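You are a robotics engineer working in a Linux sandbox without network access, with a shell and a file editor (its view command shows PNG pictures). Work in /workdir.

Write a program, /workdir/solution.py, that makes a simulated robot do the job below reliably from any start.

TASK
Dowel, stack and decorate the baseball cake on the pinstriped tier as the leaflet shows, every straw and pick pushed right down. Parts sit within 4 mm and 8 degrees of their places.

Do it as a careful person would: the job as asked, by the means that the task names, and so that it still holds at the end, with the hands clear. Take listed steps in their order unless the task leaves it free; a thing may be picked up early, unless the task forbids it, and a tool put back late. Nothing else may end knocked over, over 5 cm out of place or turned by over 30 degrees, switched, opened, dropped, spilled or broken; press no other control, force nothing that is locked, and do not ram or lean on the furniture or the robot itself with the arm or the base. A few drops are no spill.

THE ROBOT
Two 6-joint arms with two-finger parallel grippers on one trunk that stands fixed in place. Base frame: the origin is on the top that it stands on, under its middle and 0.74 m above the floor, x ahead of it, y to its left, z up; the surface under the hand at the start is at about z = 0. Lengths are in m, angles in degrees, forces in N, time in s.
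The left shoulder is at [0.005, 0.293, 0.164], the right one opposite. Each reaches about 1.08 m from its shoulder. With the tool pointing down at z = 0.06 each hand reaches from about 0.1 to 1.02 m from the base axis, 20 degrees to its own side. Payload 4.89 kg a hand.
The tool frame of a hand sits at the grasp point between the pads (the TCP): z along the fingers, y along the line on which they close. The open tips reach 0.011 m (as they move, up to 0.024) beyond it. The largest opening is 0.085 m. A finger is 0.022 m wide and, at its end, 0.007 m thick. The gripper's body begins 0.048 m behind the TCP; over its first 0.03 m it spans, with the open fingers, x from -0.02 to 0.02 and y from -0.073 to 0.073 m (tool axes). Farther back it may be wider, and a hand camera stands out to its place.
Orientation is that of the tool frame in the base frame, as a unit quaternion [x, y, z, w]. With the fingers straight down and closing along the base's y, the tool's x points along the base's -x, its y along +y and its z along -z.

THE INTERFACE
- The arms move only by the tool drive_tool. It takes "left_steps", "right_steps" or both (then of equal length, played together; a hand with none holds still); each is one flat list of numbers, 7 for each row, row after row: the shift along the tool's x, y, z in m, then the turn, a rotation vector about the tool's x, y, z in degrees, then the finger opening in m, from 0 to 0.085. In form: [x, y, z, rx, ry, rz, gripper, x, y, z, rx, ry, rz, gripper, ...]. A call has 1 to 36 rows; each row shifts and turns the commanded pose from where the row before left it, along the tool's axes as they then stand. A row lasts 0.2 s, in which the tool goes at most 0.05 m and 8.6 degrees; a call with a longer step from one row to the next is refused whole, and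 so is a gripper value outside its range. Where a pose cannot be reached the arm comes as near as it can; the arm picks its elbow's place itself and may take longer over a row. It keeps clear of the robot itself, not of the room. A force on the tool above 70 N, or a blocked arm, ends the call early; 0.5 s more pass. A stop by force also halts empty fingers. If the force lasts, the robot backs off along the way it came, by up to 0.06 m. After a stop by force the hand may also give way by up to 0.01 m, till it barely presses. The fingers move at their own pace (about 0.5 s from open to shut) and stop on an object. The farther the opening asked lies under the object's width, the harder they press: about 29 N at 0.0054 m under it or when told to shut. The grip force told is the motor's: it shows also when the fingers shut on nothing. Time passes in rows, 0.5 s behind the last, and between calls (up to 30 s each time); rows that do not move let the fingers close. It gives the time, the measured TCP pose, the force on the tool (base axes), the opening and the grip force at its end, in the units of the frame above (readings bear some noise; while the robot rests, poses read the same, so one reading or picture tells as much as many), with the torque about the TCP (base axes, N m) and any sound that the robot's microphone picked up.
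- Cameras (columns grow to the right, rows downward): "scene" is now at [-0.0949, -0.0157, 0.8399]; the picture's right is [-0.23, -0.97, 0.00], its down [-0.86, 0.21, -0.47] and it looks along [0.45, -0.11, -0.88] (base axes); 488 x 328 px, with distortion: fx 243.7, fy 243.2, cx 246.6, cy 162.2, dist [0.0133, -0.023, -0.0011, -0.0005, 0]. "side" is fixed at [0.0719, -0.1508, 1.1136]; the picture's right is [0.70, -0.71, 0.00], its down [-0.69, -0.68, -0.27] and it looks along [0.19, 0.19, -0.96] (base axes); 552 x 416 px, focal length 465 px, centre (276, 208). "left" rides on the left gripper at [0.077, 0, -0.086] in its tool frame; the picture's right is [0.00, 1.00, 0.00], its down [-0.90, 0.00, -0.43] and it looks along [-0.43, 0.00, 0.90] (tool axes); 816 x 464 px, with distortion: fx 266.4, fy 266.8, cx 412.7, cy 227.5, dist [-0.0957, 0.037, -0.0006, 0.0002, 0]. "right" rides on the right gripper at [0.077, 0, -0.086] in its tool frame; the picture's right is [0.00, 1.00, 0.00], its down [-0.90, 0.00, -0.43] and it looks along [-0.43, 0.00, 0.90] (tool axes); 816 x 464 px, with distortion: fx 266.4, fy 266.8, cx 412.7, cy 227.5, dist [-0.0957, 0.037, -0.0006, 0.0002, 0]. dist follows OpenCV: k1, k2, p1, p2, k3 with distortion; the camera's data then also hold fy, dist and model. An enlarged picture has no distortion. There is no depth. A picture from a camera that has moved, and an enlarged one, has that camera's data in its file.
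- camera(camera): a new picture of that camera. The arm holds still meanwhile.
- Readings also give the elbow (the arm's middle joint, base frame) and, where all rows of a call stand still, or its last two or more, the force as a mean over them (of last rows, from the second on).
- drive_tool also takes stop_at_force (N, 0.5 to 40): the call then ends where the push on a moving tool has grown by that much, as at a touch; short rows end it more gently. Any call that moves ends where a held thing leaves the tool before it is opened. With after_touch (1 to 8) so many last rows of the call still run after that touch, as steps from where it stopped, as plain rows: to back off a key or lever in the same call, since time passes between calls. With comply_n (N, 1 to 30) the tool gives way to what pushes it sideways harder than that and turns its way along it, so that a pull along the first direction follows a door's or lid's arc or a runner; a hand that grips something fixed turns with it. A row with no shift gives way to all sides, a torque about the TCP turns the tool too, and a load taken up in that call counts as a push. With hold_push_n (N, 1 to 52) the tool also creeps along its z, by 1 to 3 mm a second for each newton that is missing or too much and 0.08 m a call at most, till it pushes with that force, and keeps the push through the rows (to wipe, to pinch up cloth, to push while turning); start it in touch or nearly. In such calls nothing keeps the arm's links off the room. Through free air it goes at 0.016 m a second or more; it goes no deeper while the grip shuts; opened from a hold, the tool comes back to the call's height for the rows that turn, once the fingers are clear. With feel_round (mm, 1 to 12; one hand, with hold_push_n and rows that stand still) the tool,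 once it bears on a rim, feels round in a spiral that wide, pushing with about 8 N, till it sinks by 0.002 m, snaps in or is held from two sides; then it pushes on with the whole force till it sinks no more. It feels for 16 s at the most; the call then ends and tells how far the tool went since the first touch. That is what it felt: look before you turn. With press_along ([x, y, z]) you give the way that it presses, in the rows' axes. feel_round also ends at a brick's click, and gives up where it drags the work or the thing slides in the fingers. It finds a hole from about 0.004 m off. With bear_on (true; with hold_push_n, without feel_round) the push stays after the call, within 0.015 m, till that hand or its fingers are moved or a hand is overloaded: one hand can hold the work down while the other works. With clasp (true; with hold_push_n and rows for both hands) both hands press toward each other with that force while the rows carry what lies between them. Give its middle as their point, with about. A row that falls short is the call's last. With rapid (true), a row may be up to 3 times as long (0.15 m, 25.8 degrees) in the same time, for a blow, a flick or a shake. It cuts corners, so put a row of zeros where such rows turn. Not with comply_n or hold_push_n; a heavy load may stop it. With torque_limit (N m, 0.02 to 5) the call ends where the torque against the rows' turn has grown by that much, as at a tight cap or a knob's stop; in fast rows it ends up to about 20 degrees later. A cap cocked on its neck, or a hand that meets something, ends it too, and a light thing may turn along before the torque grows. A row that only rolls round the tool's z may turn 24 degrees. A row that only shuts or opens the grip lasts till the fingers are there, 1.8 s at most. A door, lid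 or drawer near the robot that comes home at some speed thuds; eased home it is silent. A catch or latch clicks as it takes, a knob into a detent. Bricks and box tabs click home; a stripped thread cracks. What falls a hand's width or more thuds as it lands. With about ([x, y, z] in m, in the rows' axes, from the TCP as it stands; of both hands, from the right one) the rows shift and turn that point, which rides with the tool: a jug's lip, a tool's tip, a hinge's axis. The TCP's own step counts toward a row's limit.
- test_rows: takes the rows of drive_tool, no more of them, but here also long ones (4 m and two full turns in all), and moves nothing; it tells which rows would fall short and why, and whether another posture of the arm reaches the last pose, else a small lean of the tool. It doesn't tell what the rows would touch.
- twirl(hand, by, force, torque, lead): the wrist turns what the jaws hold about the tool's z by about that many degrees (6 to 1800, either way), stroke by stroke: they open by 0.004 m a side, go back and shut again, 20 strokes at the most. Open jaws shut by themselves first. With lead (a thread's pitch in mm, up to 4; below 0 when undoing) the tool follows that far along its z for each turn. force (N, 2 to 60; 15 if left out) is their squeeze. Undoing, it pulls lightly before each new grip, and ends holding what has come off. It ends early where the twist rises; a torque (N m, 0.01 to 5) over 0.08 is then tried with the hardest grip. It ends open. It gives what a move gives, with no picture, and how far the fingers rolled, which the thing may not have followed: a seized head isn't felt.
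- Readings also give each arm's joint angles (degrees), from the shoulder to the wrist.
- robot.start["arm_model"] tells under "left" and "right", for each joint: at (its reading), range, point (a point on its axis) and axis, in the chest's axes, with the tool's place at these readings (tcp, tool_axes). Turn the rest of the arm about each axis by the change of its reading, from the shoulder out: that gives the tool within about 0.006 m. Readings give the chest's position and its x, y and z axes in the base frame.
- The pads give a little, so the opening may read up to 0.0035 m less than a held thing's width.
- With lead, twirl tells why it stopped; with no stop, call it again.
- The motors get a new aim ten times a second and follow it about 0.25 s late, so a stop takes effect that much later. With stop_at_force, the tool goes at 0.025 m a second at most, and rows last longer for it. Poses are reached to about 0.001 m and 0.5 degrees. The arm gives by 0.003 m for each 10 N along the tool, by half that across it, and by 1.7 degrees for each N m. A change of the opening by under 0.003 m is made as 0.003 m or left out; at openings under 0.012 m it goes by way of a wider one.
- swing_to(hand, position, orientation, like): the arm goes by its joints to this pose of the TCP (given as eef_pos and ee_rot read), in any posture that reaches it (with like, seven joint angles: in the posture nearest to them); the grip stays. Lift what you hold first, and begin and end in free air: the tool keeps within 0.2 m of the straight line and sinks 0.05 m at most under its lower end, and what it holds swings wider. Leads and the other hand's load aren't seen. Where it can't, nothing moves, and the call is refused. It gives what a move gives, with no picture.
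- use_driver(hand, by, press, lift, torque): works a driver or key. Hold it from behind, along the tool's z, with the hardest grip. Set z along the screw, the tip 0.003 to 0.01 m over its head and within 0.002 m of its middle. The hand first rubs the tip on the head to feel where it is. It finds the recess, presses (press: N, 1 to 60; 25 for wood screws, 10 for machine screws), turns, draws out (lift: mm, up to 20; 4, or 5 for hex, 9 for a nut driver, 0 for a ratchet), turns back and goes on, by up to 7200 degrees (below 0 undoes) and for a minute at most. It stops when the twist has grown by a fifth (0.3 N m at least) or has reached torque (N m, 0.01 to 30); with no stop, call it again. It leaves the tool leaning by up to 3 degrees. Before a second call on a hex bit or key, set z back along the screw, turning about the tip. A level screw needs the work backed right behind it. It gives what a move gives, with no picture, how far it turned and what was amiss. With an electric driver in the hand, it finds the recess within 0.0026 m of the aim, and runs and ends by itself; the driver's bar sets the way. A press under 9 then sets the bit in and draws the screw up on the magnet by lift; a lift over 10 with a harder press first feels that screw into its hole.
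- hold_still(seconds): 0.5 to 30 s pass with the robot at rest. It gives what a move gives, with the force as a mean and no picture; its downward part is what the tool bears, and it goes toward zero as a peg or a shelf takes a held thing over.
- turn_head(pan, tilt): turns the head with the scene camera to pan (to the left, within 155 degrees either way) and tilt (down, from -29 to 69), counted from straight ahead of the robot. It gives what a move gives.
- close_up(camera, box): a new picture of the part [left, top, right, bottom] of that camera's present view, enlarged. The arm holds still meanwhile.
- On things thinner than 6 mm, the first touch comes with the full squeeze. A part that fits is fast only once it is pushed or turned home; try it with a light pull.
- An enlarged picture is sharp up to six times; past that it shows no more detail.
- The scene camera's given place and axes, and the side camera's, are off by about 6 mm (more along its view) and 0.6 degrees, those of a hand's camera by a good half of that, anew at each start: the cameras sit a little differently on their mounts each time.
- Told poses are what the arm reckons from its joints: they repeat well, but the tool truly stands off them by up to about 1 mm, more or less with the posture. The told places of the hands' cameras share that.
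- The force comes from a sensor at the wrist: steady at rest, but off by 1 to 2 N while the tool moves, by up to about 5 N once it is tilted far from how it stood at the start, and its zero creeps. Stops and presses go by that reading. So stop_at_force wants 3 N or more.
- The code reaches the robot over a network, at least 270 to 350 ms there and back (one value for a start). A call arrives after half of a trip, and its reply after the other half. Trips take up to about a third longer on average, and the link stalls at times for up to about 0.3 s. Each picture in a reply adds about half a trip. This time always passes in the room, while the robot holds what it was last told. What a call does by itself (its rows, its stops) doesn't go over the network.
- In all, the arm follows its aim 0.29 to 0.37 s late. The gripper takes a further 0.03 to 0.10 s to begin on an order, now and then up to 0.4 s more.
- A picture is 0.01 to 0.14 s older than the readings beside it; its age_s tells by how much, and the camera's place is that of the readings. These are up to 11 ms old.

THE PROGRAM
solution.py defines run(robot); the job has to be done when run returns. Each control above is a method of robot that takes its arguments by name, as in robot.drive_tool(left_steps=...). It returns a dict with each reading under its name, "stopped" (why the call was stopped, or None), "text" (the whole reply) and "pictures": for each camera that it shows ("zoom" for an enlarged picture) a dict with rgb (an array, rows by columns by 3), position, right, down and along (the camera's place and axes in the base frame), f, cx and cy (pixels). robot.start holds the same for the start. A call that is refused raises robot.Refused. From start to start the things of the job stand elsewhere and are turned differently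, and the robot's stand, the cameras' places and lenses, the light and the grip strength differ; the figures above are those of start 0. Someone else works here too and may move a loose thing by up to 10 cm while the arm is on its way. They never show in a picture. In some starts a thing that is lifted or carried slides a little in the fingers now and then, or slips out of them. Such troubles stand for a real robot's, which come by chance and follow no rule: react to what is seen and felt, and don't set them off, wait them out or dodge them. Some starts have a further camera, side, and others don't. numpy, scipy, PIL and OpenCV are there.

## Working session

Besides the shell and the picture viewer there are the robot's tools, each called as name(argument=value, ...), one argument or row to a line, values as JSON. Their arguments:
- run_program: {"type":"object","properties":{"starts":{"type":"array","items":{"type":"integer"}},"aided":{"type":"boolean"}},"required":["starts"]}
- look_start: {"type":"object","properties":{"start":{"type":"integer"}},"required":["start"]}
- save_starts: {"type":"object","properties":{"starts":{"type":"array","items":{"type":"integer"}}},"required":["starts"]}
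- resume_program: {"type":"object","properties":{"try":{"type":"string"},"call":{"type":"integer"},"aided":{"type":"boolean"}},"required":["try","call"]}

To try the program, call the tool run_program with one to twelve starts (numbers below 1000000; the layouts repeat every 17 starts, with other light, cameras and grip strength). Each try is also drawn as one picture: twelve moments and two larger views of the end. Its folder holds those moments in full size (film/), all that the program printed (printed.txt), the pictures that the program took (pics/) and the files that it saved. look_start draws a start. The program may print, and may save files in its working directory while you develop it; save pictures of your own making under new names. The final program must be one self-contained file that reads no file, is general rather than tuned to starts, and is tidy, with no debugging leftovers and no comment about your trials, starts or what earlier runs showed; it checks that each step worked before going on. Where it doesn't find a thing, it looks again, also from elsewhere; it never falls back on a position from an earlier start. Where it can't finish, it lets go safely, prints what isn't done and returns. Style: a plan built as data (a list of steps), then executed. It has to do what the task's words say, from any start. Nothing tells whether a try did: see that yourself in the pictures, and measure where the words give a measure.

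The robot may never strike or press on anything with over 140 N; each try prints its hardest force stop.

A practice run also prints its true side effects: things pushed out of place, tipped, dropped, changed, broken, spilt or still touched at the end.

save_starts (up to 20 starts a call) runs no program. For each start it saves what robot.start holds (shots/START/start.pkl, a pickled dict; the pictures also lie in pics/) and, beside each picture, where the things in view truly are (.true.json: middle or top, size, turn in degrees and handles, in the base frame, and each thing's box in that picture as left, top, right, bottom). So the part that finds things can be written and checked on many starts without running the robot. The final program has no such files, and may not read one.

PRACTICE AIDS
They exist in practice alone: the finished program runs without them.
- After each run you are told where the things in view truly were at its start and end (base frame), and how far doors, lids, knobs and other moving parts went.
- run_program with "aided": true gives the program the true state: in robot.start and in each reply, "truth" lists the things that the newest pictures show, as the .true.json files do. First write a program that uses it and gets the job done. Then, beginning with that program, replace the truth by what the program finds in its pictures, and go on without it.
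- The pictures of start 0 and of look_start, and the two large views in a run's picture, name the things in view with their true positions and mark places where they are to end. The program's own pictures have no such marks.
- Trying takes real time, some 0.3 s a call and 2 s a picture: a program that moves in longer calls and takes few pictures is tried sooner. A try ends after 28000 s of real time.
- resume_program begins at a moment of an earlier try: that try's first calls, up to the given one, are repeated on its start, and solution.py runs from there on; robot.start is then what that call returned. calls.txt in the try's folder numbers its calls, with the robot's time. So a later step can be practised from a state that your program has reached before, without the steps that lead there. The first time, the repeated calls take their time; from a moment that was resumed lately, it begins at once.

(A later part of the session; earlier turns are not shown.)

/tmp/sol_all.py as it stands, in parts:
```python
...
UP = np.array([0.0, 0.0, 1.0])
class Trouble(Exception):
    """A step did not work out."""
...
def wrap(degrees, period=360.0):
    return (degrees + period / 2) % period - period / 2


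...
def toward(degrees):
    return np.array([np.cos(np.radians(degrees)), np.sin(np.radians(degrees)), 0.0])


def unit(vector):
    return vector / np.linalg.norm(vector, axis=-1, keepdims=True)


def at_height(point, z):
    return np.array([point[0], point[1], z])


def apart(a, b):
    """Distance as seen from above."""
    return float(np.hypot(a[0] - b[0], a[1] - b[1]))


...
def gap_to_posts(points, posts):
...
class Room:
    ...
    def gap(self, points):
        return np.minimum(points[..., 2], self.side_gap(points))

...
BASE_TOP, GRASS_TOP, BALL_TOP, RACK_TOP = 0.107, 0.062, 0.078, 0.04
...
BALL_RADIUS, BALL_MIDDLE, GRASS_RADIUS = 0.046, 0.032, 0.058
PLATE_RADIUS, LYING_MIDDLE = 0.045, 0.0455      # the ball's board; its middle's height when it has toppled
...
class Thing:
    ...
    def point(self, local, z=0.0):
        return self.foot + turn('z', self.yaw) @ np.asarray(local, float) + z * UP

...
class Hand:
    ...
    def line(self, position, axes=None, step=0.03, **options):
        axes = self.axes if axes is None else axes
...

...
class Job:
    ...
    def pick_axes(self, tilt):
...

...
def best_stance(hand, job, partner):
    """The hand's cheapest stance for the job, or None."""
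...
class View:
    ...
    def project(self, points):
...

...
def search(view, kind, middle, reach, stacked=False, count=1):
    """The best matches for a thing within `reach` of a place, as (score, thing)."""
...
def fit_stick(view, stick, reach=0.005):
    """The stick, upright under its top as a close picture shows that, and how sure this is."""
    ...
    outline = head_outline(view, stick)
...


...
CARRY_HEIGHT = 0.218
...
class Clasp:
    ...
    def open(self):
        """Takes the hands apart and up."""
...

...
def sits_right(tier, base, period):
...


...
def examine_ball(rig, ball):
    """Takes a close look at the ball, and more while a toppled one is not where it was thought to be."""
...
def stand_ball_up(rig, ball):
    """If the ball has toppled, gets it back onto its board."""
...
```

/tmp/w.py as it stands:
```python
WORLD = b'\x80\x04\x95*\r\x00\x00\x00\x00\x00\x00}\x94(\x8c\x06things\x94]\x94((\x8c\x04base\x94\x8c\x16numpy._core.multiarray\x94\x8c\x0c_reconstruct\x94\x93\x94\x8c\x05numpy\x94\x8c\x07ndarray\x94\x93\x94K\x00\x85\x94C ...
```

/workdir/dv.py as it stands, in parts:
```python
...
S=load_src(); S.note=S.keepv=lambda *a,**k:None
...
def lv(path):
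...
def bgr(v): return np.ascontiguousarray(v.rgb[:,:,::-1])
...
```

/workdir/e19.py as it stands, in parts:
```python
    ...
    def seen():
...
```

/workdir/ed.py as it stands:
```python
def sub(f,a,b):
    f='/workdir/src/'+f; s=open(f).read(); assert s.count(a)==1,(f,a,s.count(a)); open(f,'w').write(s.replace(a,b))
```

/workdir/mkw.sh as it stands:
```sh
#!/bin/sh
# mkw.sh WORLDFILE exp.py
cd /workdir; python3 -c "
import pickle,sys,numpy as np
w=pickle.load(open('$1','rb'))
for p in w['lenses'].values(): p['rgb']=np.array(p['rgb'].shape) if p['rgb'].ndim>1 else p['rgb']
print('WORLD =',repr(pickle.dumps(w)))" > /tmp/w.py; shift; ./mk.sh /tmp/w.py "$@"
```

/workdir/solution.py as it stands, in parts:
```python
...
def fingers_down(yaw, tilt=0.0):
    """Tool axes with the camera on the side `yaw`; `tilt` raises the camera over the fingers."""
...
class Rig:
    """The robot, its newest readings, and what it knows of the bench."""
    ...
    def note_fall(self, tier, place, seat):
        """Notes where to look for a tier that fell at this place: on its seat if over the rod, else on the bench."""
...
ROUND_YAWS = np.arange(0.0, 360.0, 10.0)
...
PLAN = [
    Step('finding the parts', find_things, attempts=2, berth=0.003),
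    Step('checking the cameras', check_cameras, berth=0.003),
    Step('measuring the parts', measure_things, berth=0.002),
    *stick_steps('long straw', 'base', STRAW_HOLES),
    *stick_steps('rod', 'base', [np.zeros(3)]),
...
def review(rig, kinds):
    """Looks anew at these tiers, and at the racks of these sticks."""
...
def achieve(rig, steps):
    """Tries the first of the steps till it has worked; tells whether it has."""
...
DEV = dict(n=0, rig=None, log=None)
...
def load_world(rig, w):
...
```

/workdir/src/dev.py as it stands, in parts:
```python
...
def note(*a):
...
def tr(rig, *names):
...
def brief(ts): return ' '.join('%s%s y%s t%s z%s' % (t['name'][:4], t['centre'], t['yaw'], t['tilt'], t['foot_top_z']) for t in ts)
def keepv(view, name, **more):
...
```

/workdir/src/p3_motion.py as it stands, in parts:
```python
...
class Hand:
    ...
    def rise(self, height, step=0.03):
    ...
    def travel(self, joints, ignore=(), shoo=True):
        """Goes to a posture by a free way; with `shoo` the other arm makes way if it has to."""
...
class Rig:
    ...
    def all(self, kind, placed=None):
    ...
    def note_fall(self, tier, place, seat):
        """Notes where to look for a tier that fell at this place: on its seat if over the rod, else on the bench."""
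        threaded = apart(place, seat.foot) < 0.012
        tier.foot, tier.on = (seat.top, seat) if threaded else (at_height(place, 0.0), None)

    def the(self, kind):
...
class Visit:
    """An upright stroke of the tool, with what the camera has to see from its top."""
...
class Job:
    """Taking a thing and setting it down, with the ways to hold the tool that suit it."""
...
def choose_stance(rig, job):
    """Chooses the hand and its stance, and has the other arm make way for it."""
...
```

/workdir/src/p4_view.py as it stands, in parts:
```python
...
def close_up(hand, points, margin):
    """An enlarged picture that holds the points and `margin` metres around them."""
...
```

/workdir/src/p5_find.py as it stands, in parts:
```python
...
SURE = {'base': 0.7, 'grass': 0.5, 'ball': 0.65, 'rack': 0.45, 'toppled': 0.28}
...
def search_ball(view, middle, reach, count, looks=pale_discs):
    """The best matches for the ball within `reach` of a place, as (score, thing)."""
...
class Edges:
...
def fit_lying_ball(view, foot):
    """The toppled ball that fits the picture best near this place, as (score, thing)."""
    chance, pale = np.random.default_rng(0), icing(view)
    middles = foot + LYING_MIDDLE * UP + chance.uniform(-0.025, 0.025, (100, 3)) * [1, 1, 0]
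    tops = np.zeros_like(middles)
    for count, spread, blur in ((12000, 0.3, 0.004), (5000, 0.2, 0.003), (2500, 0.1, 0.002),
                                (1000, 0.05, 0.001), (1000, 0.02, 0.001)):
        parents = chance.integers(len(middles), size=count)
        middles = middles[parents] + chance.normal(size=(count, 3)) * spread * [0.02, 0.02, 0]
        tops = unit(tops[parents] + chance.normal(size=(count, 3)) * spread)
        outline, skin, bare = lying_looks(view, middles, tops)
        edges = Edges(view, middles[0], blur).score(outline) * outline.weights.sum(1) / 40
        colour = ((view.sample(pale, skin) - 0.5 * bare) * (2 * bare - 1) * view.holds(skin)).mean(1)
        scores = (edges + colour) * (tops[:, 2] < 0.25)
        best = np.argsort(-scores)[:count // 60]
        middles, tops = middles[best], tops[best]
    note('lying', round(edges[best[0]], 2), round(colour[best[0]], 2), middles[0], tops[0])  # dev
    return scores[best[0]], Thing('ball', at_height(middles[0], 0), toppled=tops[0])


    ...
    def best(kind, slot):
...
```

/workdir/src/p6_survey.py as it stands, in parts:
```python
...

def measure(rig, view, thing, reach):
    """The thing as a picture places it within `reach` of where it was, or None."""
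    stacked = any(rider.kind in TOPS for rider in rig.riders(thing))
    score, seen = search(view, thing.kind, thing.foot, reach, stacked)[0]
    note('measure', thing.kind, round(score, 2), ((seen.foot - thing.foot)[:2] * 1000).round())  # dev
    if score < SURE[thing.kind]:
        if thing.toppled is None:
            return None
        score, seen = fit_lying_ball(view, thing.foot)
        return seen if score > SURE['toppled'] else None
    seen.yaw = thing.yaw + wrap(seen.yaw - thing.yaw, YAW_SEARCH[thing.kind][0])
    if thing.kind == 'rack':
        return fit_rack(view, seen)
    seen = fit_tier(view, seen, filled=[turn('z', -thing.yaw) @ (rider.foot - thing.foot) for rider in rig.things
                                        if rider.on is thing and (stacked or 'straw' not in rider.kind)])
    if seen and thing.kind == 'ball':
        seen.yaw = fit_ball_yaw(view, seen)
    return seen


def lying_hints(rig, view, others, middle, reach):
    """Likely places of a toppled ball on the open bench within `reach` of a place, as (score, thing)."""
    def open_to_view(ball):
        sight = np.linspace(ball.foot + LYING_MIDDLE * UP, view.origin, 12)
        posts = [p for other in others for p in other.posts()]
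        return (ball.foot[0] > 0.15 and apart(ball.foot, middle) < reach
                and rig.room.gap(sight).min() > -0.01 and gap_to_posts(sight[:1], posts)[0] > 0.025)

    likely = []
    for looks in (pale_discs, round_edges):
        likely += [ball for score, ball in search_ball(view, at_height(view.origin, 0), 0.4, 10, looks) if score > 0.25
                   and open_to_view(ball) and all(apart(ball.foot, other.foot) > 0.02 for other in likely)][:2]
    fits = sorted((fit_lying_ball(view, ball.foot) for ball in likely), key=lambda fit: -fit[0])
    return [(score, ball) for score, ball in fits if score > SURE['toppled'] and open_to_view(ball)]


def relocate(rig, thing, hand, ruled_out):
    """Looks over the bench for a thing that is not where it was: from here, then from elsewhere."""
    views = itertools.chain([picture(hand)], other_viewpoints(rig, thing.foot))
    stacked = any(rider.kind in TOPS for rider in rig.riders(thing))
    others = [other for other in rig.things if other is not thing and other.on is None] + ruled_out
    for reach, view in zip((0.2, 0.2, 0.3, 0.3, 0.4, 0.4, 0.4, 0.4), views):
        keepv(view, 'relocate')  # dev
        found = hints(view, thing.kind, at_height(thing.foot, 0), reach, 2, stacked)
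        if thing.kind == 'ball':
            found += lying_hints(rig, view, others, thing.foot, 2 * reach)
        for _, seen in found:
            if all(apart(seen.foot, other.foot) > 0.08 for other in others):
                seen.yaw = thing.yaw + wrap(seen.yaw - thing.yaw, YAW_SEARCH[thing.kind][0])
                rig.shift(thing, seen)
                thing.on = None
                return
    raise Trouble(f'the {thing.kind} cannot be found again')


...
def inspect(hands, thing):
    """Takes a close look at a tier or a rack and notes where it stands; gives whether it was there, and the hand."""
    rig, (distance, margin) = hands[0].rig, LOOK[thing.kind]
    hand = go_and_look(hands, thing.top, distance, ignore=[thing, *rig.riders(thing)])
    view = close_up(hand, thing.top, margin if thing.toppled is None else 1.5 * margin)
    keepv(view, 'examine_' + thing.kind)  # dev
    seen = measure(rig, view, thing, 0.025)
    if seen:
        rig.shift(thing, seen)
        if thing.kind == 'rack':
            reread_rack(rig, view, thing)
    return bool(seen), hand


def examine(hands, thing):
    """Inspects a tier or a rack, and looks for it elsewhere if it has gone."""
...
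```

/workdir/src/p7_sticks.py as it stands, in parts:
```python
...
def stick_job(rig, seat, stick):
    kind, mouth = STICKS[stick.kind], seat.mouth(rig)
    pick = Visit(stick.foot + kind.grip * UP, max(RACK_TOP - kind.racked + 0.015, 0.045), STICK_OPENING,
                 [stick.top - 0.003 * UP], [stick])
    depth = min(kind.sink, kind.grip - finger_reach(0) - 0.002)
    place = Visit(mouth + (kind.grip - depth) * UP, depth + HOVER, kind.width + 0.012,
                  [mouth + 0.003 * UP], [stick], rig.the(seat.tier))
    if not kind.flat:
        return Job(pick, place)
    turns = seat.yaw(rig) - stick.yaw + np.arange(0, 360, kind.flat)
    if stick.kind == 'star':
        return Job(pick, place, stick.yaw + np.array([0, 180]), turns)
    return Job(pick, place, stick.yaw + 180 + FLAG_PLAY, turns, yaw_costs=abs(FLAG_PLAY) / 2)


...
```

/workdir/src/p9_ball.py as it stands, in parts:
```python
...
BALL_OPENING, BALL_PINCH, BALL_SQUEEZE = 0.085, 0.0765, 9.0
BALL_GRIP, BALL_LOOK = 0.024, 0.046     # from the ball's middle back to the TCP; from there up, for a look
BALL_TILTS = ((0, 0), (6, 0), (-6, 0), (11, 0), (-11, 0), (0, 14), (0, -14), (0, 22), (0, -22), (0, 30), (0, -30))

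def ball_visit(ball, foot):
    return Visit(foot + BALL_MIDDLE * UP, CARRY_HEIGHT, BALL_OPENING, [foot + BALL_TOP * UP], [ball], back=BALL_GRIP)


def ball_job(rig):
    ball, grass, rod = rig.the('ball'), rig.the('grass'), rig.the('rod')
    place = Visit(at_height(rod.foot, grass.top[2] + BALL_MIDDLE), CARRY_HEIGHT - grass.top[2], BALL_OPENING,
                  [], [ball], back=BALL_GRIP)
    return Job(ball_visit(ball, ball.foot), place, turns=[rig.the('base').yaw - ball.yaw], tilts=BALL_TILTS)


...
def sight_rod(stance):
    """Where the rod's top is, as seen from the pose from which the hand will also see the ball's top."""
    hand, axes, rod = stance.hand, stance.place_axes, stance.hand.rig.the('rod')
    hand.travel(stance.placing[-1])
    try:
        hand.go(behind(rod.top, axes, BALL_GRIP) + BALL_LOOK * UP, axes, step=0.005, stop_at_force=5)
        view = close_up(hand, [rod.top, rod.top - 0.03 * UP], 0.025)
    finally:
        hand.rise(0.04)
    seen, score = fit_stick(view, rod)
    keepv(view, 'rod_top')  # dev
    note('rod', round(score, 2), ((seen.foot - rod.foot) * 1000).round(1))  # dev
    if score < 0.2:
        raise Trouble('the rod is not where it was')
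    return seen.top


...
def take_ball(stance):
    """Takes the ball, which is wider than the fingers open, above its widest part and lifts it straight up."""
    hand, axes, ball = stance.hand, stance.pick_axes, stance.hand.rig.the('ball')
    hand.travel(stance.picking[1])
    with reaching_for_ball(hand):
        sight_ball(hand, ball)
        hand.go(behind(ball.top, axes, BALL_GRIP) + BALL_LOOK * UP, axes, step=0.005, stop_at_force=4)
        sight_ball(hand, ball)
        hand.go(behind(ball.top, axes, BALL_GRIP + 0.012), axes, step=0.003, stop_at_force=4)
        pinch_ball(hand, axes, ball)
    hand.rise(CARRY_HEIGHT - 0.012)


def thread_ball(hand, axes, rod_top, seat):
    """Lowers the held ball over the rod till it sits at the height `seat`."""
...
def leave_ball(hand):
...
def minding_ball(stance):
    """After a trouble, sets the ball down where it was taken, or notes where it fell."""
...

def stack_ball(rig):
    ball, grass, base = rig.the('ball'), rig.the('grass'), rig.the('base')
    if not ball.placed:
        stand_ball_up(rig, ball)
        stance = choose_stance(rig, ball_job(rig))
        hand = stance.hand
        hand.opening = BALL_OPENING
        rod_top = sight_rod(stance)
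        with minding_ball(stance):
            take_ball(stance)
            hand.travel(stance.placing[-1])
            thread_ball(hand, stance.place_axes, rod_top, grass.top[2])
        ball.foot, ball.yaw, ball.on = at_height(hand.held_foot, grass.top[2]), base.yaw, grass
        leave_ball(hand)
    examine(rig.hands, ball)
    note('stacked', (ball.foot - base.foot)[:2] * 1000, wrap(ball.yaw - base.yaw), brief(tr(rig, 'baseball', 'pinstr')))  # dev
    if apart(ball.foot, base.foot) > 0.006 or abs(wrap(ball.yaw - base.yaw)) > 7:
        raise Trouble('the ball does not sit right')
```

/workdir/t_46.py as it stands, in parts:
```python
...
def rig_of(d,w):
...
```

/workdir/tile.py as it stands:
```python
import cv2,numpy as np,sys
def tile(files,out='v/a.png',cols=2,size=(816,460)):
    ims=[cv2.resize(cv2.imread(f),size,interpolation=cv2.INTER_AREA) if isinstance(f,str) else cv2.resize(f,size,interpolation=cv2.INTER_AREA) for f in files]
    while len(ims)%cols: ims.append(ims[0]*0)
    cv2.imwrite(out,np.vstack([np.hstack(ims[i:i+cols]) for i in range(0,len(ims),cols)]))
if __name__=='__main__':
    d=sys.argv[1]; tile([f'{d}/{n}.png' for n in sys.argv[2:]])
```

View /workdir/v/a.png

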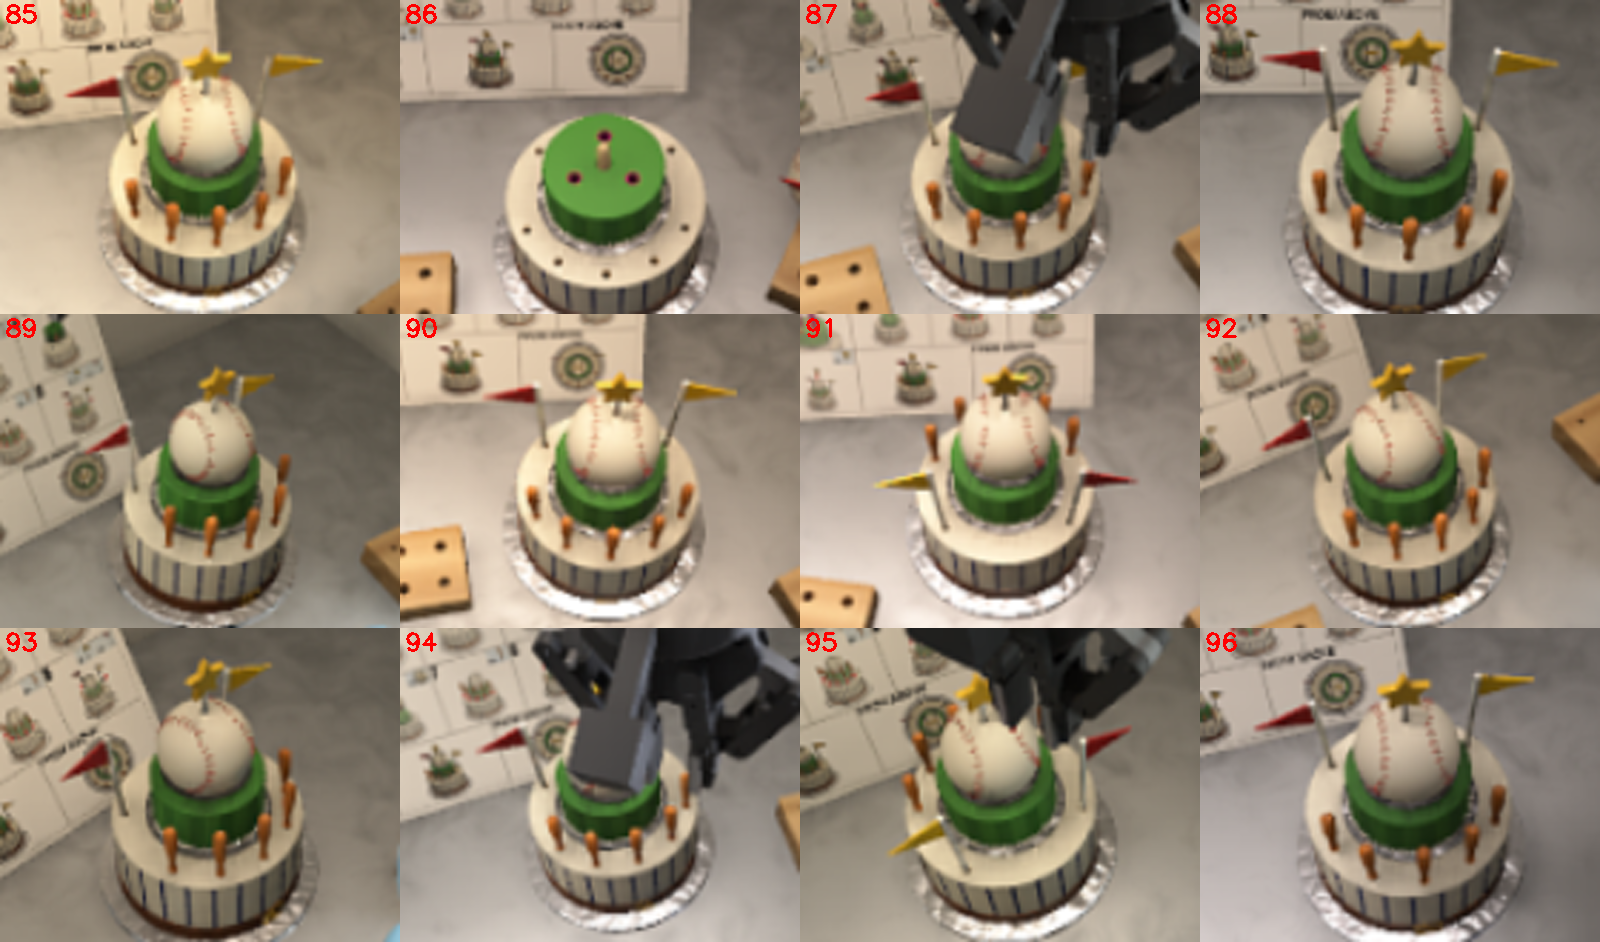

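```bash
cd /workdir; for s in 87 94 95 88; do tail -4 runs/077_start$s/calls.txt | tr '\n' ';'; echo; tail -1 runs/077_start$s/log.txt; done; cat > t_fl.py <<'E'
from dv import *
import sys,re
ims=[]
for d in sys.argv[1:]:
    for f in sorted(glob.glob(d+'/*after_*pennant.pkl')+glob.glob(d+'/*after_star.pkl')):
        v=lv(f); e=v.extra; st=S.Thing(e['kind'],e['stick'],e['yaw']); seen,_=S.fit_stick(v,st); im=bgr(v)
        top=seen.top if e['kind']!='star' else seen.point((0,0,0.062))
        for a,c in ((0,(255,0,0)),(8,(0,0,255)),(-8,(0,0,255))):
            w=S.toward(e['yaw']+a)
            p=v.project(np.array([top-0.03*w*(e['kind']=='star'),top+0.05*w])); cv2.line(im,tuple(p[0].astype(int)),tuple(p[1].astype(int)),c,1)
        cv2.putText(im,f.split('start')[-1][:-4],(5,22),0,0.8,(0,0,255),2); ims.append(im)
tile(ims,cols=3,size=(544,309))
E
python3 t_fl.py runs/077_start85 runs/077_start91 runs/077_start93
```

```text
427 1059.0 s drive_tool;428 1061.2 s drive_tool;429 1061.6 s close_up;430 1065.1 s drive_tool;
1061 true  [ 0.3534 -0.1197  0.247 ]
428 1106.4 s drive_tool;429 1108.7 s drive_tool;430 1109.0 s close_up;431 1112.9 s drive_tool;
1109 true  [ 0.3885 -0.1258  0.247 ]
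432 1102.9 s drive_tool;433 1105.1 s drive_tool;434 1105.4 s close_up;435 1108.9 s drive_tool;
1105 true  [ 0.3336 -0.119   0.247 ]
448 1103.0 s drive_tool;449 1105.1 s drive_tool;450 1105.5 s close_up;451 1108.9 s drive_tool;
1105 true  [ 0.3606 -0.0364  0.247 ]
```

View /workdir/v/a.png

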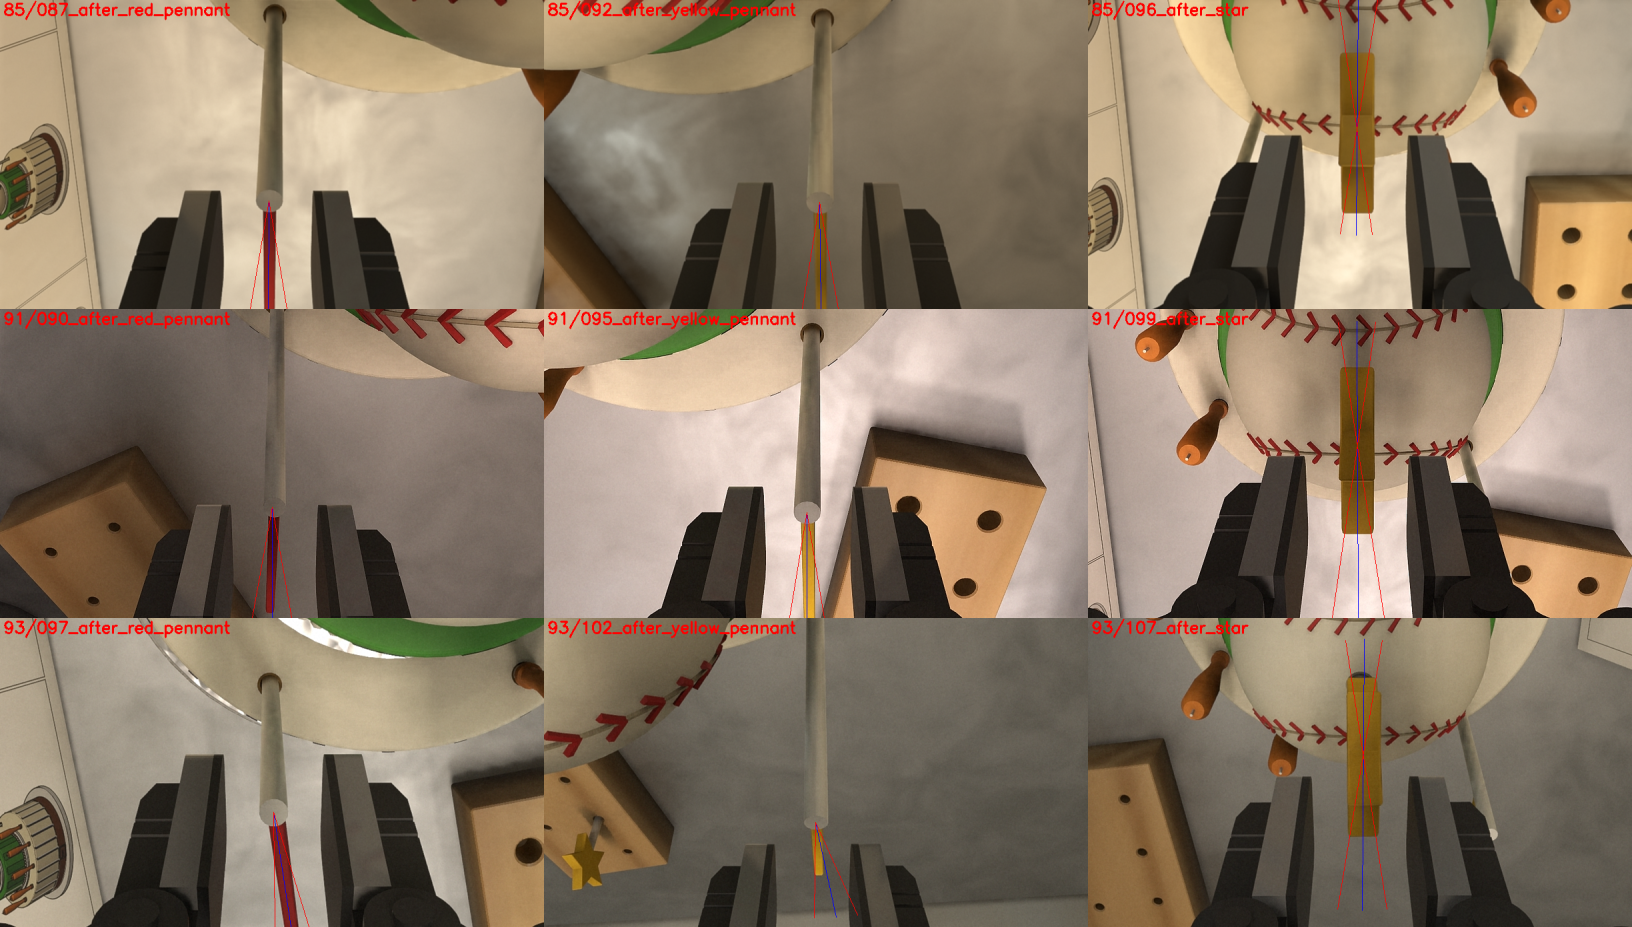

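```bash
cd /workdir; cat > /tmp/e.py <<'E'
from ed import sub
sub('p3_motion.py','''        """Notes where to look for a tier that fell at this place: on its seat if over the rod, else on the bench."""
        threaded = apart(place, seat.foot) < 0.012
        tier.foot, tier.on = (seat.top, seat) if threaded else (at_height(place, 0.0), None)
''','''        """Notes where to look first for a tier that fell at this place: on its seat or on the bench."""
        caught = apart(place, seat.foot) < (0.1 if tier.kind == 'ball' else 0.012)
        tier.foot, tier.on = (seat.top, seat) if caught else (at_height(place, 0.0), None)
''')
sub('p5_find.py','''    return scores[best[0]], Thing('ball', at_height(middles[0], 0), toppled=tops[0])
''','''    return min(scores[best[0]], 2 * edges[best[0]]), Thing('ball', at_height(middles[0], 0), toppled=tops[0])
''')
sub('p6_survey.py','''def measure(rig, view, thing, reach):''','''def could_lie(rig, view, ball):
    """Whether a ball has room to lie at this place on the bench, and would be in view there."""
    sight = np.linspace(ball.foot + LYING_MIDDLE * UP, view.origin, 12)
    posts = [p for thing in rig.things if thing.kind != 'ball' for p in thing.posts()]
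    return ball.foot[0] > 0.15 and rig.room.gap(sight).min() > -0.01 and gap_to_posts(sight[:1], posts)[0] > 0.025


def measure(rig, view, thing, reach):''')
sub('p6_survey.py','''        return seen if score > SURE['toppled'] else None
''','''        return seen if score > SURE['toppled'] and could_lie(rig, view, seen) else None
''')
s=open('src/p6_survey.py').read()
a=s.index('def lying_hints'); b=s.index('def relocate')
s=s[:a]+'''def lying_hints(rig, view, middle, reach):
    """Likely places of a toppled ball on the open bench within `reach` of a place, as (score, thing)."""
    likely = []
    for looks in (pale_discs, round_edges):
        likely += [ball for score, ball in search_ball(view, at_height(view.origin, 0), 0.4, 10, looks)
                   if score > 0.25 and apart(ball.foot, middle) < reach and could_lie(rig, view, ball)
                   and all(apart(ball.foot, other.foot) > 0.02 for other in likely)][:2]
    fits = sorted((fit_lying_ball(view, ball.foot) for ball in likely), key=lambda fit: -fit[0])
    return [(score, ball) for score, ball in fits if score > SURE['toppled'] and could_lie(rig, view, ball)]


'''+s[b:]
open('src/p6_survey.py','w').write(s)
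sub('p6_survey.py','lying_hints(rig, view, others, thing.foot, 2 * reach)','lying_hints(rig, view, thing.foot, 2 * reach)')
sub('p6_survey.py','''    view = close_up(hand, thing.top, margin if thing.toppled is None else 1.5 * margin)
    keepv(view, 'examine_' + thing.kind)  # dev
    seen = measure(rig, view, thing, 0.025)
''','''    loose = thing.kind == 'ball' and (thing.placed or thing.toppled is not None)
    view = close_up(hand, thing.top, margin + 0.03 * loose)
    keepv(view, 'examine_' + thing.kind)  # dev
    seen = measure(rig, view, thing, 0.025 + 0.035 * loose)
''')
sub('p9_ball.py','''def ball_visit(ball, foot):
    return Visit(foot + BALL_MIDDLE * UP, CARRY_HEIGHT, BALL_OPENING, [foot + BALL_TOP * UP], [ball], back=BALL_GRIP)


def ball_job(rig):
    ball, grass, rod = rig.the('ball'), rig.the('grass'), rig.the('rod')
''','''def ball_job(rig):
    ball, grass, rod = rig.the('ball'), rig.the('grass'), rig.the('rod')
    pick = Visit(ball.foot + BALL_MIDDLE * UP, max(CARRY_HEIGHT - ball.foot[2], 0.12), BALL_OPENING,
                 [ball.top], [ball], back=BALL_GRIP)
''')
sub('p9_ball.py','Job(ball_visit(ball, ball.foot), place,','Job(pick, place,')
sub('p9_ball.py','''    """Where the rod's top is, as seen from''','''    """Notes where the rod's top is, as seen from''')
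sub('p9_ball.py','''    return seen.top
''','''    rod.foot = seen.foot
''')
sub('p9_ball.py','hand.rise(CARRY_HEIGHT - 0.012)','hand.rise(stance.job.pick.rise - 0.012)')
s=open('src/p9_ball.py').read()
a=s.index('def stack_ball')
s=s[:a]+'''def move_ball(rig):
    """Carries the ball onto the rod, from the bench or from a wrong place on the grass tier."""
    ball, grass = rig.the('ball'), rig.the('grass')
    stance = choose_stance(rig, ball_job(rig))
    hand = stance.hand
    hand.opening = BALL_OPENING
    if not ball.placed:
        sight_rod(stance)
    with minding_ball(stance):
        take_ball(stance)
        hand.travel(stance.placing[-1])
        thread_ball(hand, stance.place_axes, rig.the('rod').top, grass.top[2])
    ball.foot, ball.yaw, ball.on = at_height(hand.held_foot, grass.top[2]), rig.the('base').yaw, grass
    leave_ball(hand)


def stack_ball(rig):
    ball, base = rig.the('ball'), rig.the('base')
    stand_ball_up(rig, ball)
    if not sits_right(ball, base, 360):
        move_ball(rig)
        examine(rig.hands, ball)
    note('stacked', (ball.foot - base.foot)[:2] * 1000, wrap(ball.yaw - base.yaw), brief(tr(rig, 'baseball', 'pinstr')))  # dev
    if not sits_right(ball, base, 360):
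        raise Trouble('the ball does not sit right')
'''
open('src/p9_ball.py','w').write(s)
E
python3 /tmp/e.py; grep -n "ball_visit" src/*.py; grep -h stacked runs/077_*/log.txt | cut -c1-60; cat src/p4_view.py | sed -n 80,140p; cat src/p9m_room.py; sed -n '/^def fit_ball_yaw/,/^def icing/p' src/p5_find.py
```

```text
 431 stacked [ 1.0138 -0.3535] 0.38390662152806954 pins[0.35
 628 stacked [0.0847 0.9698] -0.5336207328921319 pins[0.359,
 411 stacked [-0.4973 -0.149 ] -2.4154032204568523 pins[0.32
 448 stacked [ 0.3457 -1.6511] 0.24313707720179423 pins[0.35
 652 stacked [-0.7381 -0.1617] 1.0271402681216273 pins[0.353
 431 stacked [0.2786 0.7588] 0.9160172736541199 pins[0.362, 
 633 stacked [-1.7313 -0.2982] -0.34263809222537134 pins[0.3
 521 stacked [-0.1322  1.6895] 0.2864163317349835 pins[0.389
 769 stacked [1.7176 2.2661] 0.0878598639720849 pins[0.389, 
 418 stacked [-1.4376 -0.7466] 0.5285212346545336 pins[0.298
 613 stacked [-1.2175 -1.9952] -0.19566346064917184 pins[0.2
 421 stacked [ 1.6366 -0.7715] -0.5612732659304527 pins[0.35
 618 stacked [ 1.1752 -1.3435] 0.18810999775917026 pins[0.35
 456 stacked [ 1.7757 -0.3638] -0.062051536973683596 pins[0.
 658 stacked [0.4047 1.5126] 1.8026757494231447 pins[0.352, 
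 430 stacked [-1.4449 -0.7171] 0.127439237868316 pins[0.369,
 692 stacked [-0.6601 -1.2124] 0.4100896538009806 pins[0.369
 437 stacked [-0.3177  1.2077] 0.199282338520959 pins[0.39, 
 702 stacked [-1.956   1.9171] 2.452538963067468 pins[0.39, 
 426 stacked [-1.2487 -1.058 ] 0.16363755105913924 pins[0.33
 679 stacked [-0.0839 -0.7261] -1.2055244082311276 pins[0.33
 434 stacked [ 0.0559 -0.9219] -0.09107366284212048 pins[0.3
 645 stacked [0.4693 0.0898] -0.15226289457501707 pins[0.307
        flat = pixels.reshape(-1, 2)
        table = np.resize(flat, (len(flat) // 1000 + 1, 1000, 2))
        values = cv2.remap(image, table, None, cv2.INTER_LINEAR, borderMode=cv2.BORDER_REPLICATE)
        return values.reshape(-1, *image.shape[2:])[:len(flat)].reshape(*pixels.shape[:-1], *image.shape[2:])


def picture(hand):
    return View(hand.rig.call('camera', camera=hand.name)['pictures'][hand.name], hand)


def close_up(hand, points, margin):
    """An enlarged picture that holds the points and `margin` metres around them."""
    lens = hand.rig.lenses[hand.name]
    axes = CAMERA_AXES @ hand.axes.T
    wide = View(dict(lens, position=hand.position + hand.axes @ CAMERA,
                     right=axes[0], down=axes[1], along=axes[2]), hand)
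    points = np.atleast_2d(points)
    pixels, pad = wide.project(points), margin / wide.pixel_size(points.mean(0))
    low, high = pixels.min(0) - pad, pixels.max(0) + pad
    size = np.array(wide.rgb.shape[1::-1], float)
    box = size * np.clip(((high - low) / size).max(), 1 / 6, 1)
    corner = np.clip((low + high - box) / 2, 0, size - box)
    return zoom(hand, [*corner, *(corner + box)])


def zoom(hand, box):
    reply = hand.rig.call('close_up', camera=hand.name, box=[int(round(v)) for v in box])
    return View(reply['pictures']['zoom'], hand)


def viewpoint(hand, target, distance, yaws, tilts, ignore, partner):
    """The cheapest posture that has the target in the part of the picture clear of the fingers."""
    best = (np.inf, None)
    for rank, tilt in enumerate(tilts):
        if best[0] <= rank:
            break
        offset = -fingers_down(0, tilt) @ (CAMERA + distance * CLEAR_RAY)
        visit = Visit(target + offset[2] * UP, 0.0, hand.opening, [target], aside=offset[0], unseen=ignore)
        axes = np.array([fingers_down(yaw, tilt) for yaw in yaws])
        joints = visit.postures(hand.arm, axes)[:, 0]
        cost = visit.costs(hand, axes, partner) + rank + np.nan_to_num(abs(joints - hand.joints)).max(1) / 100
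        if cost.min() < best[0]:
            best = (cost.min(), joints[cost.argmin()])
    return best


def go_and_look(hands, target, distance, yaws=ROUND_YAWS, tilts=LOOK_TILTS, ignore=()):
    """Takes one of the hands to where its camera sees the target, if need be from farther; gives that hand."""
    for distance in distance * np.array([1, 1.5, 2.2]):
        options = [(*viewpoint(hand, target, distance, yaws, tilts, ignore, False), hand) for hand in hands]
        for cost, joints, hand in sorted(options, key=lambda o: o[0] + 6 * o[2].arm.distance(target)):
            if np.isfinite(cost):
                hand.partner.make_way(np.linspace(hand.joints, joints, 8))
                cost, joints = viewpoint(hand, target, distance, yaws, tilts, ignore, True)
            if np.isfinite(cost) and hand.way_to(joints, partner=False)[0] is not None:
                hand.travel(joints)
                return hand
    raise OutOfReach('no camera can get there')


# ---------------------------------------------------------------- making room

BOARD_RADIUS, PUSH_RADIUS, PUSH_HEIGHT, PUSH_OPENING = 0.123, 0.131, 0.0275, 0.03
TOO_TIGHT = 16


def rehearse(rig, steps, spot):
    """The costs of as many of the steps in a row as the arms could do with the cake at this spot."""
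    base, saved = rig.the('base'), [replace(thing) for thing in rig.things]
    rig.shift(base, replace(base, foot=spot))
    costs = list(itertools.takewhile(lambda cost: cost < TOO_TIGHT,
                                     (step.rehearse(rig, *step.arguments) for step in steps)))
    for thing, was in zip(rig.things, saved):
        vars(thing).update(vars(was))
    return costs


def way_is_free(rig, spot):
    """Whether the cake's board can slide straight to this spot."""
    base, room = rig.the('base'), rig.room
    posts = [p for thing in rig.things if thing not in (base, *rig.riders(base)) for p in thing.posts()]
    way = np.linspace(base.foot, spot, 12) + 0.005 * UP
    gaps = np.minimum.reduce([gap_to_posts(way, posts + MAST + [hand.arm.column() for hand in rig.hands]),
                              room.leaflet_foot - way[:, 0], way[:, 1] - room.right_wall,
                              room.neighbour - way[:, 1]]) - BOARD_RADIUS
    return gaps.min() > min(0.008, gaps[0] - 0.001)


def push_job(rig, spot):
    """The fingers stand behind the board, leaning away from the cake."""
    base = rig.the('base')
    behind_board = -(PUSH_RADIUS + 0.014) * unit(spot - base.foot)
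    return Job(Visit(base.foot + behind_board + 0.042 * UP, 0.16, PUSH_OPENING, []),
               Visit(spot + behind_board + 0.042 * UP, 0.16, PUSH_OPENING, [], [base, *rig.riders(base)]),
               [heading(behind_board)], [0], tilts=((0, -6),))


def slide_cake(rig, spot):
    base = rig.the('base')
    way, stance = unit(spot - base.foot), choose_stance(rig, push_job(rig, spot))
    hand, axes, start = stance.hand, stance.pick_axes, stance.job.pick.spot
    hand.opening = PUSH_OPENING
    hand.travel(stance.picking[-1])
    try:
        hand.go(start, axes, step=0.008, stop_at_force=6)
        hand.go(at_height(start, PUSH_HEIGHT), axes, step=0.002, stop_at_force=4)
        if hand.position[2] > PUSH_HEIGHT + 0.003:
            raise Trouble('the fingers do not get down beside the board')
        hand.go(at_height(spot - PUSH_RADIUS * way, PUSH_HEIGHT), axes, step=0.003, stop_at_force=30)
    except Trouble:
        rig.barred_ways.append(way)
        raise
    finally:
        pushed = max((hand.position - base.foot) @ way + PUSH_RADIUS, 0)
        note('pushed', pushed, hand.force, hand.position)  # dev
        rig.shift(base, replace(base, foot=base.foot + pushed * way))
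        hand.go(hand.position - 0.014 * way * (pushed > 0) + 0.005 * UP, step=0.005)
        hand.rise(stance.job.place.rise)
    examine(rig.hands, base)


def make_room(rig, steps):
    """If the cake stands too near a shoulder for the next step, slides it to where most steps can be done."""
    foot = rig.the('base').foot
    if rehearse(rig, steps[:1], foot):
        return
    ticks = np.arange(-0.165, 0.17, 0.015)
    shifts = [np.array([x, y, 0]) for x in ticks for y in ticks if 0.02 < np.hypot(x, y) < 0.17]
    spots = [foot + shift for shift in shifts if all(unit(shift) @ way < 0.995 for way in rig.barred_ways)]
    rehearsals = [(spot, rehearse(rig, steps, spot)) for spot in spots
                  if way_is_free(rig, spot) and least_cost(rig, push_job(rig, spot)) < TOO_TIGHT]
    merits = [(sum(TOO_TIGHT + 4 - cost for cost in costs) - 200 * apart(spot, foot), spot)
              for spot, costs in rehearsals if costs]
    note('room', len(merits))  # dev
    if merits:
        slide_cake(rig, max(merits, key=lambda pair: pair[0])[1])
def fit_ball_yaw(view, ball):
    """The ball's yaw, from its stitches: they are chevrons that all point to its back."""
    red = np.float32(redness(view, ball.point((0, 0, BALL_TOP)), 0.0005))
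    stitches = np.array([on_ball(-5.0 + 10.55 * index + 1.35 * abs(arm), side, arm * 0.001)
                         for index in range(-3, 5) for side in (1, -1) for arm in (-2.2, -1.2, 1.2, 2.2)])
    yaws = ball.yaw + np.r_[np.arange(-8, 8, 0.5), np.arange(172, 188, 0.5)]
    scores = np.array([view.sample(red, ball.foot + stitches @ turn('z', yaw).T).mean() for yaw in yaws])
    return yaws[scores.argmax()]


def icing(view):
```

```bash
cd /workdir; cat > /tmp/e.py <<'E'
from ed import sub
sub('p6_survey.py','''    loose = thing.kind == 'ball' and (thing.placed or thing.toppled is not None)
    view = close_up(hand, thing.top, margin + 0.03 * loose)
    keepv(view, 'examine_' + thing.kind)  # dev
    seen = measure(rig, view, thing, 0.025 + 0.035 * loose)
''','''    if thing.kind == 'ball' and thing.placed:
        score, seen = search(close_up(hand, thing.top, 0.1), 'ball', thing.on.top, GRASS_RADIUS + 0.004)[0]
        thing.foot = seen.foot if score > SURE['ball'] else thing.foot
    view = close_up(hand, thing.top, margin if thing.toppled is None else 1.5 * margin)
    keepv(view, 'examine_' + thing.kind)  # dev
    seen = measure(rig, view, thing, 0.025)
''')
E
python3 /tmp/e.py; cat > t_og.py <<'E'
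from t_46 import *
rig=rig_of('runs/077_start86','w_short_straw_3'); g=rig.the('grass'); b=rig.the('ball')
for f in sorted(glob.glob('runs/077_start86/05[89]*.pkl')+glob.glob('runs/077_start86/060*.pkl')):
    v=lv(f); s,seen=S.search(v,'ball',g.top,0.062)[0]; print(f,s,seen.foot,seen.yaw)
b.foot,b.yaw,b.on=seen.foot,-114,g
job=S.ball_job(rig)
for h in rig.hands:
    st=S.best_stance(h,job,False); print(h.name, st and (st.cost, st.pick_axes[:,2], st.pick_axes[:,1], S.unit(b.foot-g.top)))
for f in sorted(glob.glob('runs/077_start8[57]/*examine_ball.pkl')):
    r=rig_of(os.path.dirname(f),'w_short_straw_3'); v=lv(f); s,seen=S.search(v,'ball',r.the('grass').top,0.062)[0]; print(f,round(s,2),seen.foot)
E
python3 t_og.py
```

```text
runs/077_start86/058_examine_base.pkl 0.8759595155715942 [ 0.377 -0.036  0.169] 156.0
runs/077_start86/059_examine_ball.pkl 0.8343279361724854 [ 0.377 -0.036  0.169] 156.0
runs/077_start86/060_relocate.pkl 0.7435954809188843 [ 0.377 -0.036  0.169] 156.0
left (np.float64(0.16945209691666907), array([ 0.,  0., -1.]), array([0.342, 0.94 , 0.   ]), array([ 0.894, -0.447,  0.   ]))
right (np.float64(0.1932239382436276), array([ 0.,  0., -1.]), array([-0.643,  0.766,  0.   ]), array([ 0.894, -0.447,  0.   ]))
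runs/077_start85/013_examine_ball.pkl 0.0 [ 0.297 -0.144  0.169]
runs/077_start85/054_examine_ball.pkl 0.0 [ 0.297 -0.144  0.169]
runs/077_start85/058_examine_ball.pkl 0.97 [ 0.357 -0.08   0.169]
runs/077_start87/012_examine_ball.pkl 0.0 [ 0.292 -0.183  0.169]Traceback (most recent call last):
  File "/workdir/t_og.py", line 10, in <module>
    r=rig_of(os.path.dirname(f),'w_short_straw_3'); v=lv(f); s,seen=S.search(v,'ball',r.the('grass').top,0.062)[0]; print(f,round(s,2),seen.foot)
                                                                    ~~~~~~~~^^^^^^^^^^^^^^^^^^^^^^^^^^^^^^^^^^^
  File "/tmp/sol_all.py", line 1039, in search
    for image, heights, points, weight in probes(view, kind, middle, stacked):
                                          ~~~~~~^^^^^^^^^^^^^^^^^^^^^^^^^^^^^
  File "/tmp/sol_all.py", line 1008, in probes
    dark = dark_spots(view, middle + top * UP, 0.024)
  File "/tmp/sol_all.py", line 982, in dark_spots
    small = cv2.resize(light, None, fx=shrink, fy=shrink, interpolation=cv2.INTER_AREA)
cv2.error: OpenCV(4.12.0) /io/opencv/modules/imgproc/src/resize.cpp:4211: error: (-215:Assertion failed) inv_scale_x > 0 in function 'resize'
```

```bash
cd /workdir; cat > /tmp/e.py <<'E'
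from ed import sub
sub('p9_ball.py','''    return Job(pick, place, turns=[rig.the('base').yaw - ball.yaw], tilts=BALL_TILTS)
''','''    overhang = ball.foot - grass.top if ball.placed else np.zeros(3)
    tipping = np.array([abs(fingers_down(yaw)[:, 1] @ overhang) for yaw in ROUND_YAWS])
    return Job(pick, place, turns=[rig.the('base').yaw - ball.yaw], tilts=BALL_TILTS, yaw_costs=200 * tipping)
''')
E
python3 /tmp/e.py; cat > e29.py <<'E'
def run(robot):
    robot.start.setdefault('pictures', {})
    rig = Rig(robot); DEV['rig'] = rig; load_world(rig, pickle.loads(WORLD))
    DEV['limit'] = rig.state['time_s'] + 330; DEV['watch'] = True
    rig.right.opening = 0.085
    rig.note_fall(rig.the('ball'), rig.right.position, rig.the('grass'))
    review(rig, ('base', 'ball'))
    print(achieve(rig, [s for s in PLAN[[s.name for s in PLAN].index('ball'):]]))
E
./mkw.sh runs/077_start86/w_short_straw_3.world e29.py; python3 -m py_compile solution.py
```

```text
(no output)
```

resume_program(
  try="077_start86",
  call=237,
  aided=true,
)

```text
start 86: the program ran to its end; ended at 696 s after 56 calls; force stops 0; side effects: none; picture: runs/078_start86/film.png
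truly, at the start (base frame, m): pinstriped tier middle [0.329, -0.012, 0.054], turned -91.0 degrees; grass tier middle [0.416, 0.222, 0.031], turned -84.0 degrees; baseball tier middle [0.577, -0.231, 0.039], turned -160.0 degrees; long dowel straw middle [0.234, 0.173, 0.067], turned 93.0 degrees; long dowel straw middle [0.276, 0.267, 0.067], turned 93.0 degrees; long dowel straw middle [0.278, 0.221, 0.067], turned 93.0 degrees; long dowel straw middle [0.28, 0.175, 0.067], turned 93.0 degrees; short dowel straw middle [0.228, 0.311, 0.049], turned 93.0 degrees; short dowel straw middle [0.23, 0.265, 0.049], turned 93.0 degrees; short dowel straw middle [0.232, 0.219, 0.049], turned 93.0 degrees; centre rod middle [0.274, 0.313, 0.099], turned 93.0 degrees; bat candle middle [0.266, -0.213, 0.063], turned 61.0 degrees; bat candle middle [0.244, -0.253, 0.063], turned 61.0 degrees; bat candle middle [0.221, -0.294, 0.063], turned 61.0 degrees; bat candle middle [0.199, -0.334, 0.063], turned 61.0 degrees; bat candle middle [0.284, -0.275, 0.063], turned 61.0 degrees
truly, at the end (base frame, m): pinstriped tier middle [0.329, -0.012, 0.054], turned -91.0 degrees; grass tier middle [0.327, -0.012, 0.138], turned -91.0 degrees; baseball tier middle [0.328, -0.011, 0.208], turned -86.0 degrees; long dowel straw middle [0.358, -0.043, 0.059], turned 52.0 degrees; long dowel straw middle [0.298, 0.019, 0.059], turned 53.0 degrees; long dowel straw middle [0.297, -0.042, 0.059], turned 55.0 degrees; long dowel straw middle [0.359, 0.017, 0.059], turned 77.0 degrees; short dowel straw middle [0.357, -0.012, 0.14], turned 39.0 degrees; short dowel straw middle [0.311, 0.015, 0.14], turned 99.0 degrees; short dowel straw middle [0.31, -0.039, 0.14], turned 67.0 degrees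; centre rod middle [0.328, -0.012, 0.106], turned 44.0 degrees; bat candle middle [0.266, -0.213, 0.063], turned 61.0 degrees; bat candle middle [0.244, -0.253, 0.063], turned 61.0 degrees; bat candle middle [0.221, -0.294, 0.063], turned 61.0 degrees; bat candle middle [0.199, -0.334, 0.063], turned 61.0 degrees; bat candle middle [0.284, -0.275, 0.063], turned 61.0 degrees
ball: the ball has slipped out
True
```

```bash
cd /workdir; cut -c1-170 runs/078_start86/log.txt
```

```text
 589 measure base 0.85 [2. 2.]
 592 measure ball 0.91 [0. 0.]
 592 == ball
 596 measure ball 0.98 [0. 0.]
 596 ball [ 0.3771 -0.0359  0.169 ] False base[0.377, -0.035, 0.208] y-114.0 t0 z[0.169, 0.247]
 596 stance right 0.8 0
 600 ball [0.5 0.  0. ]
 603 ball [0.1 0.  0. ]
 622 pinch [ -0.1  -0.2 -19.2] 0.08 11.0
 622   pinched base[0.377, -0.034, 0.206] y-110.0 t1 z[0.166, 0.246]
 627 TROUBLE the ball has slipped out 
 627 == ball
 633 measure base 0.8 [0. 2.]
 636 measure ball 0.97 [0. 0.]
 639 measure ball 0.97 [0. 0.]
 639 ball [ 0.3758 -0.0294  0.169 ] False base[0.375, -0.028, 0.208] y-105.0 t0 z[0.169, 0.247]
 639 stance right 0.1 0
 643 ball [-0.1 -0.2  0. ]
 646 ball [-0.1  0.2  0. ]
 667 pinch [ -0.1  -0.1 -13.9] 0.0803 15.6
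 667   pinched base[0.376, -0.029, 0.205] y-101.0 t2 z[0.164, 0.247]
 682 thread False [-0.1 -0.4 -7.6] 14.4
 688 seat [ 0.3276 -0.0125  0.1719] 14.2 [ 0.6  0.  -2.5]
 695 measure ball 0.96 [2. 0.]
 695 stacked [-0.9972  0.3507] 4.1380259650513835 pins[0.329, -0.012, 0.054] y-91.0 t0 z[0.0, 0.107] base[0.328, -0.011, 0.208] y-86.0 t0 z[0.169, 0.247]
```

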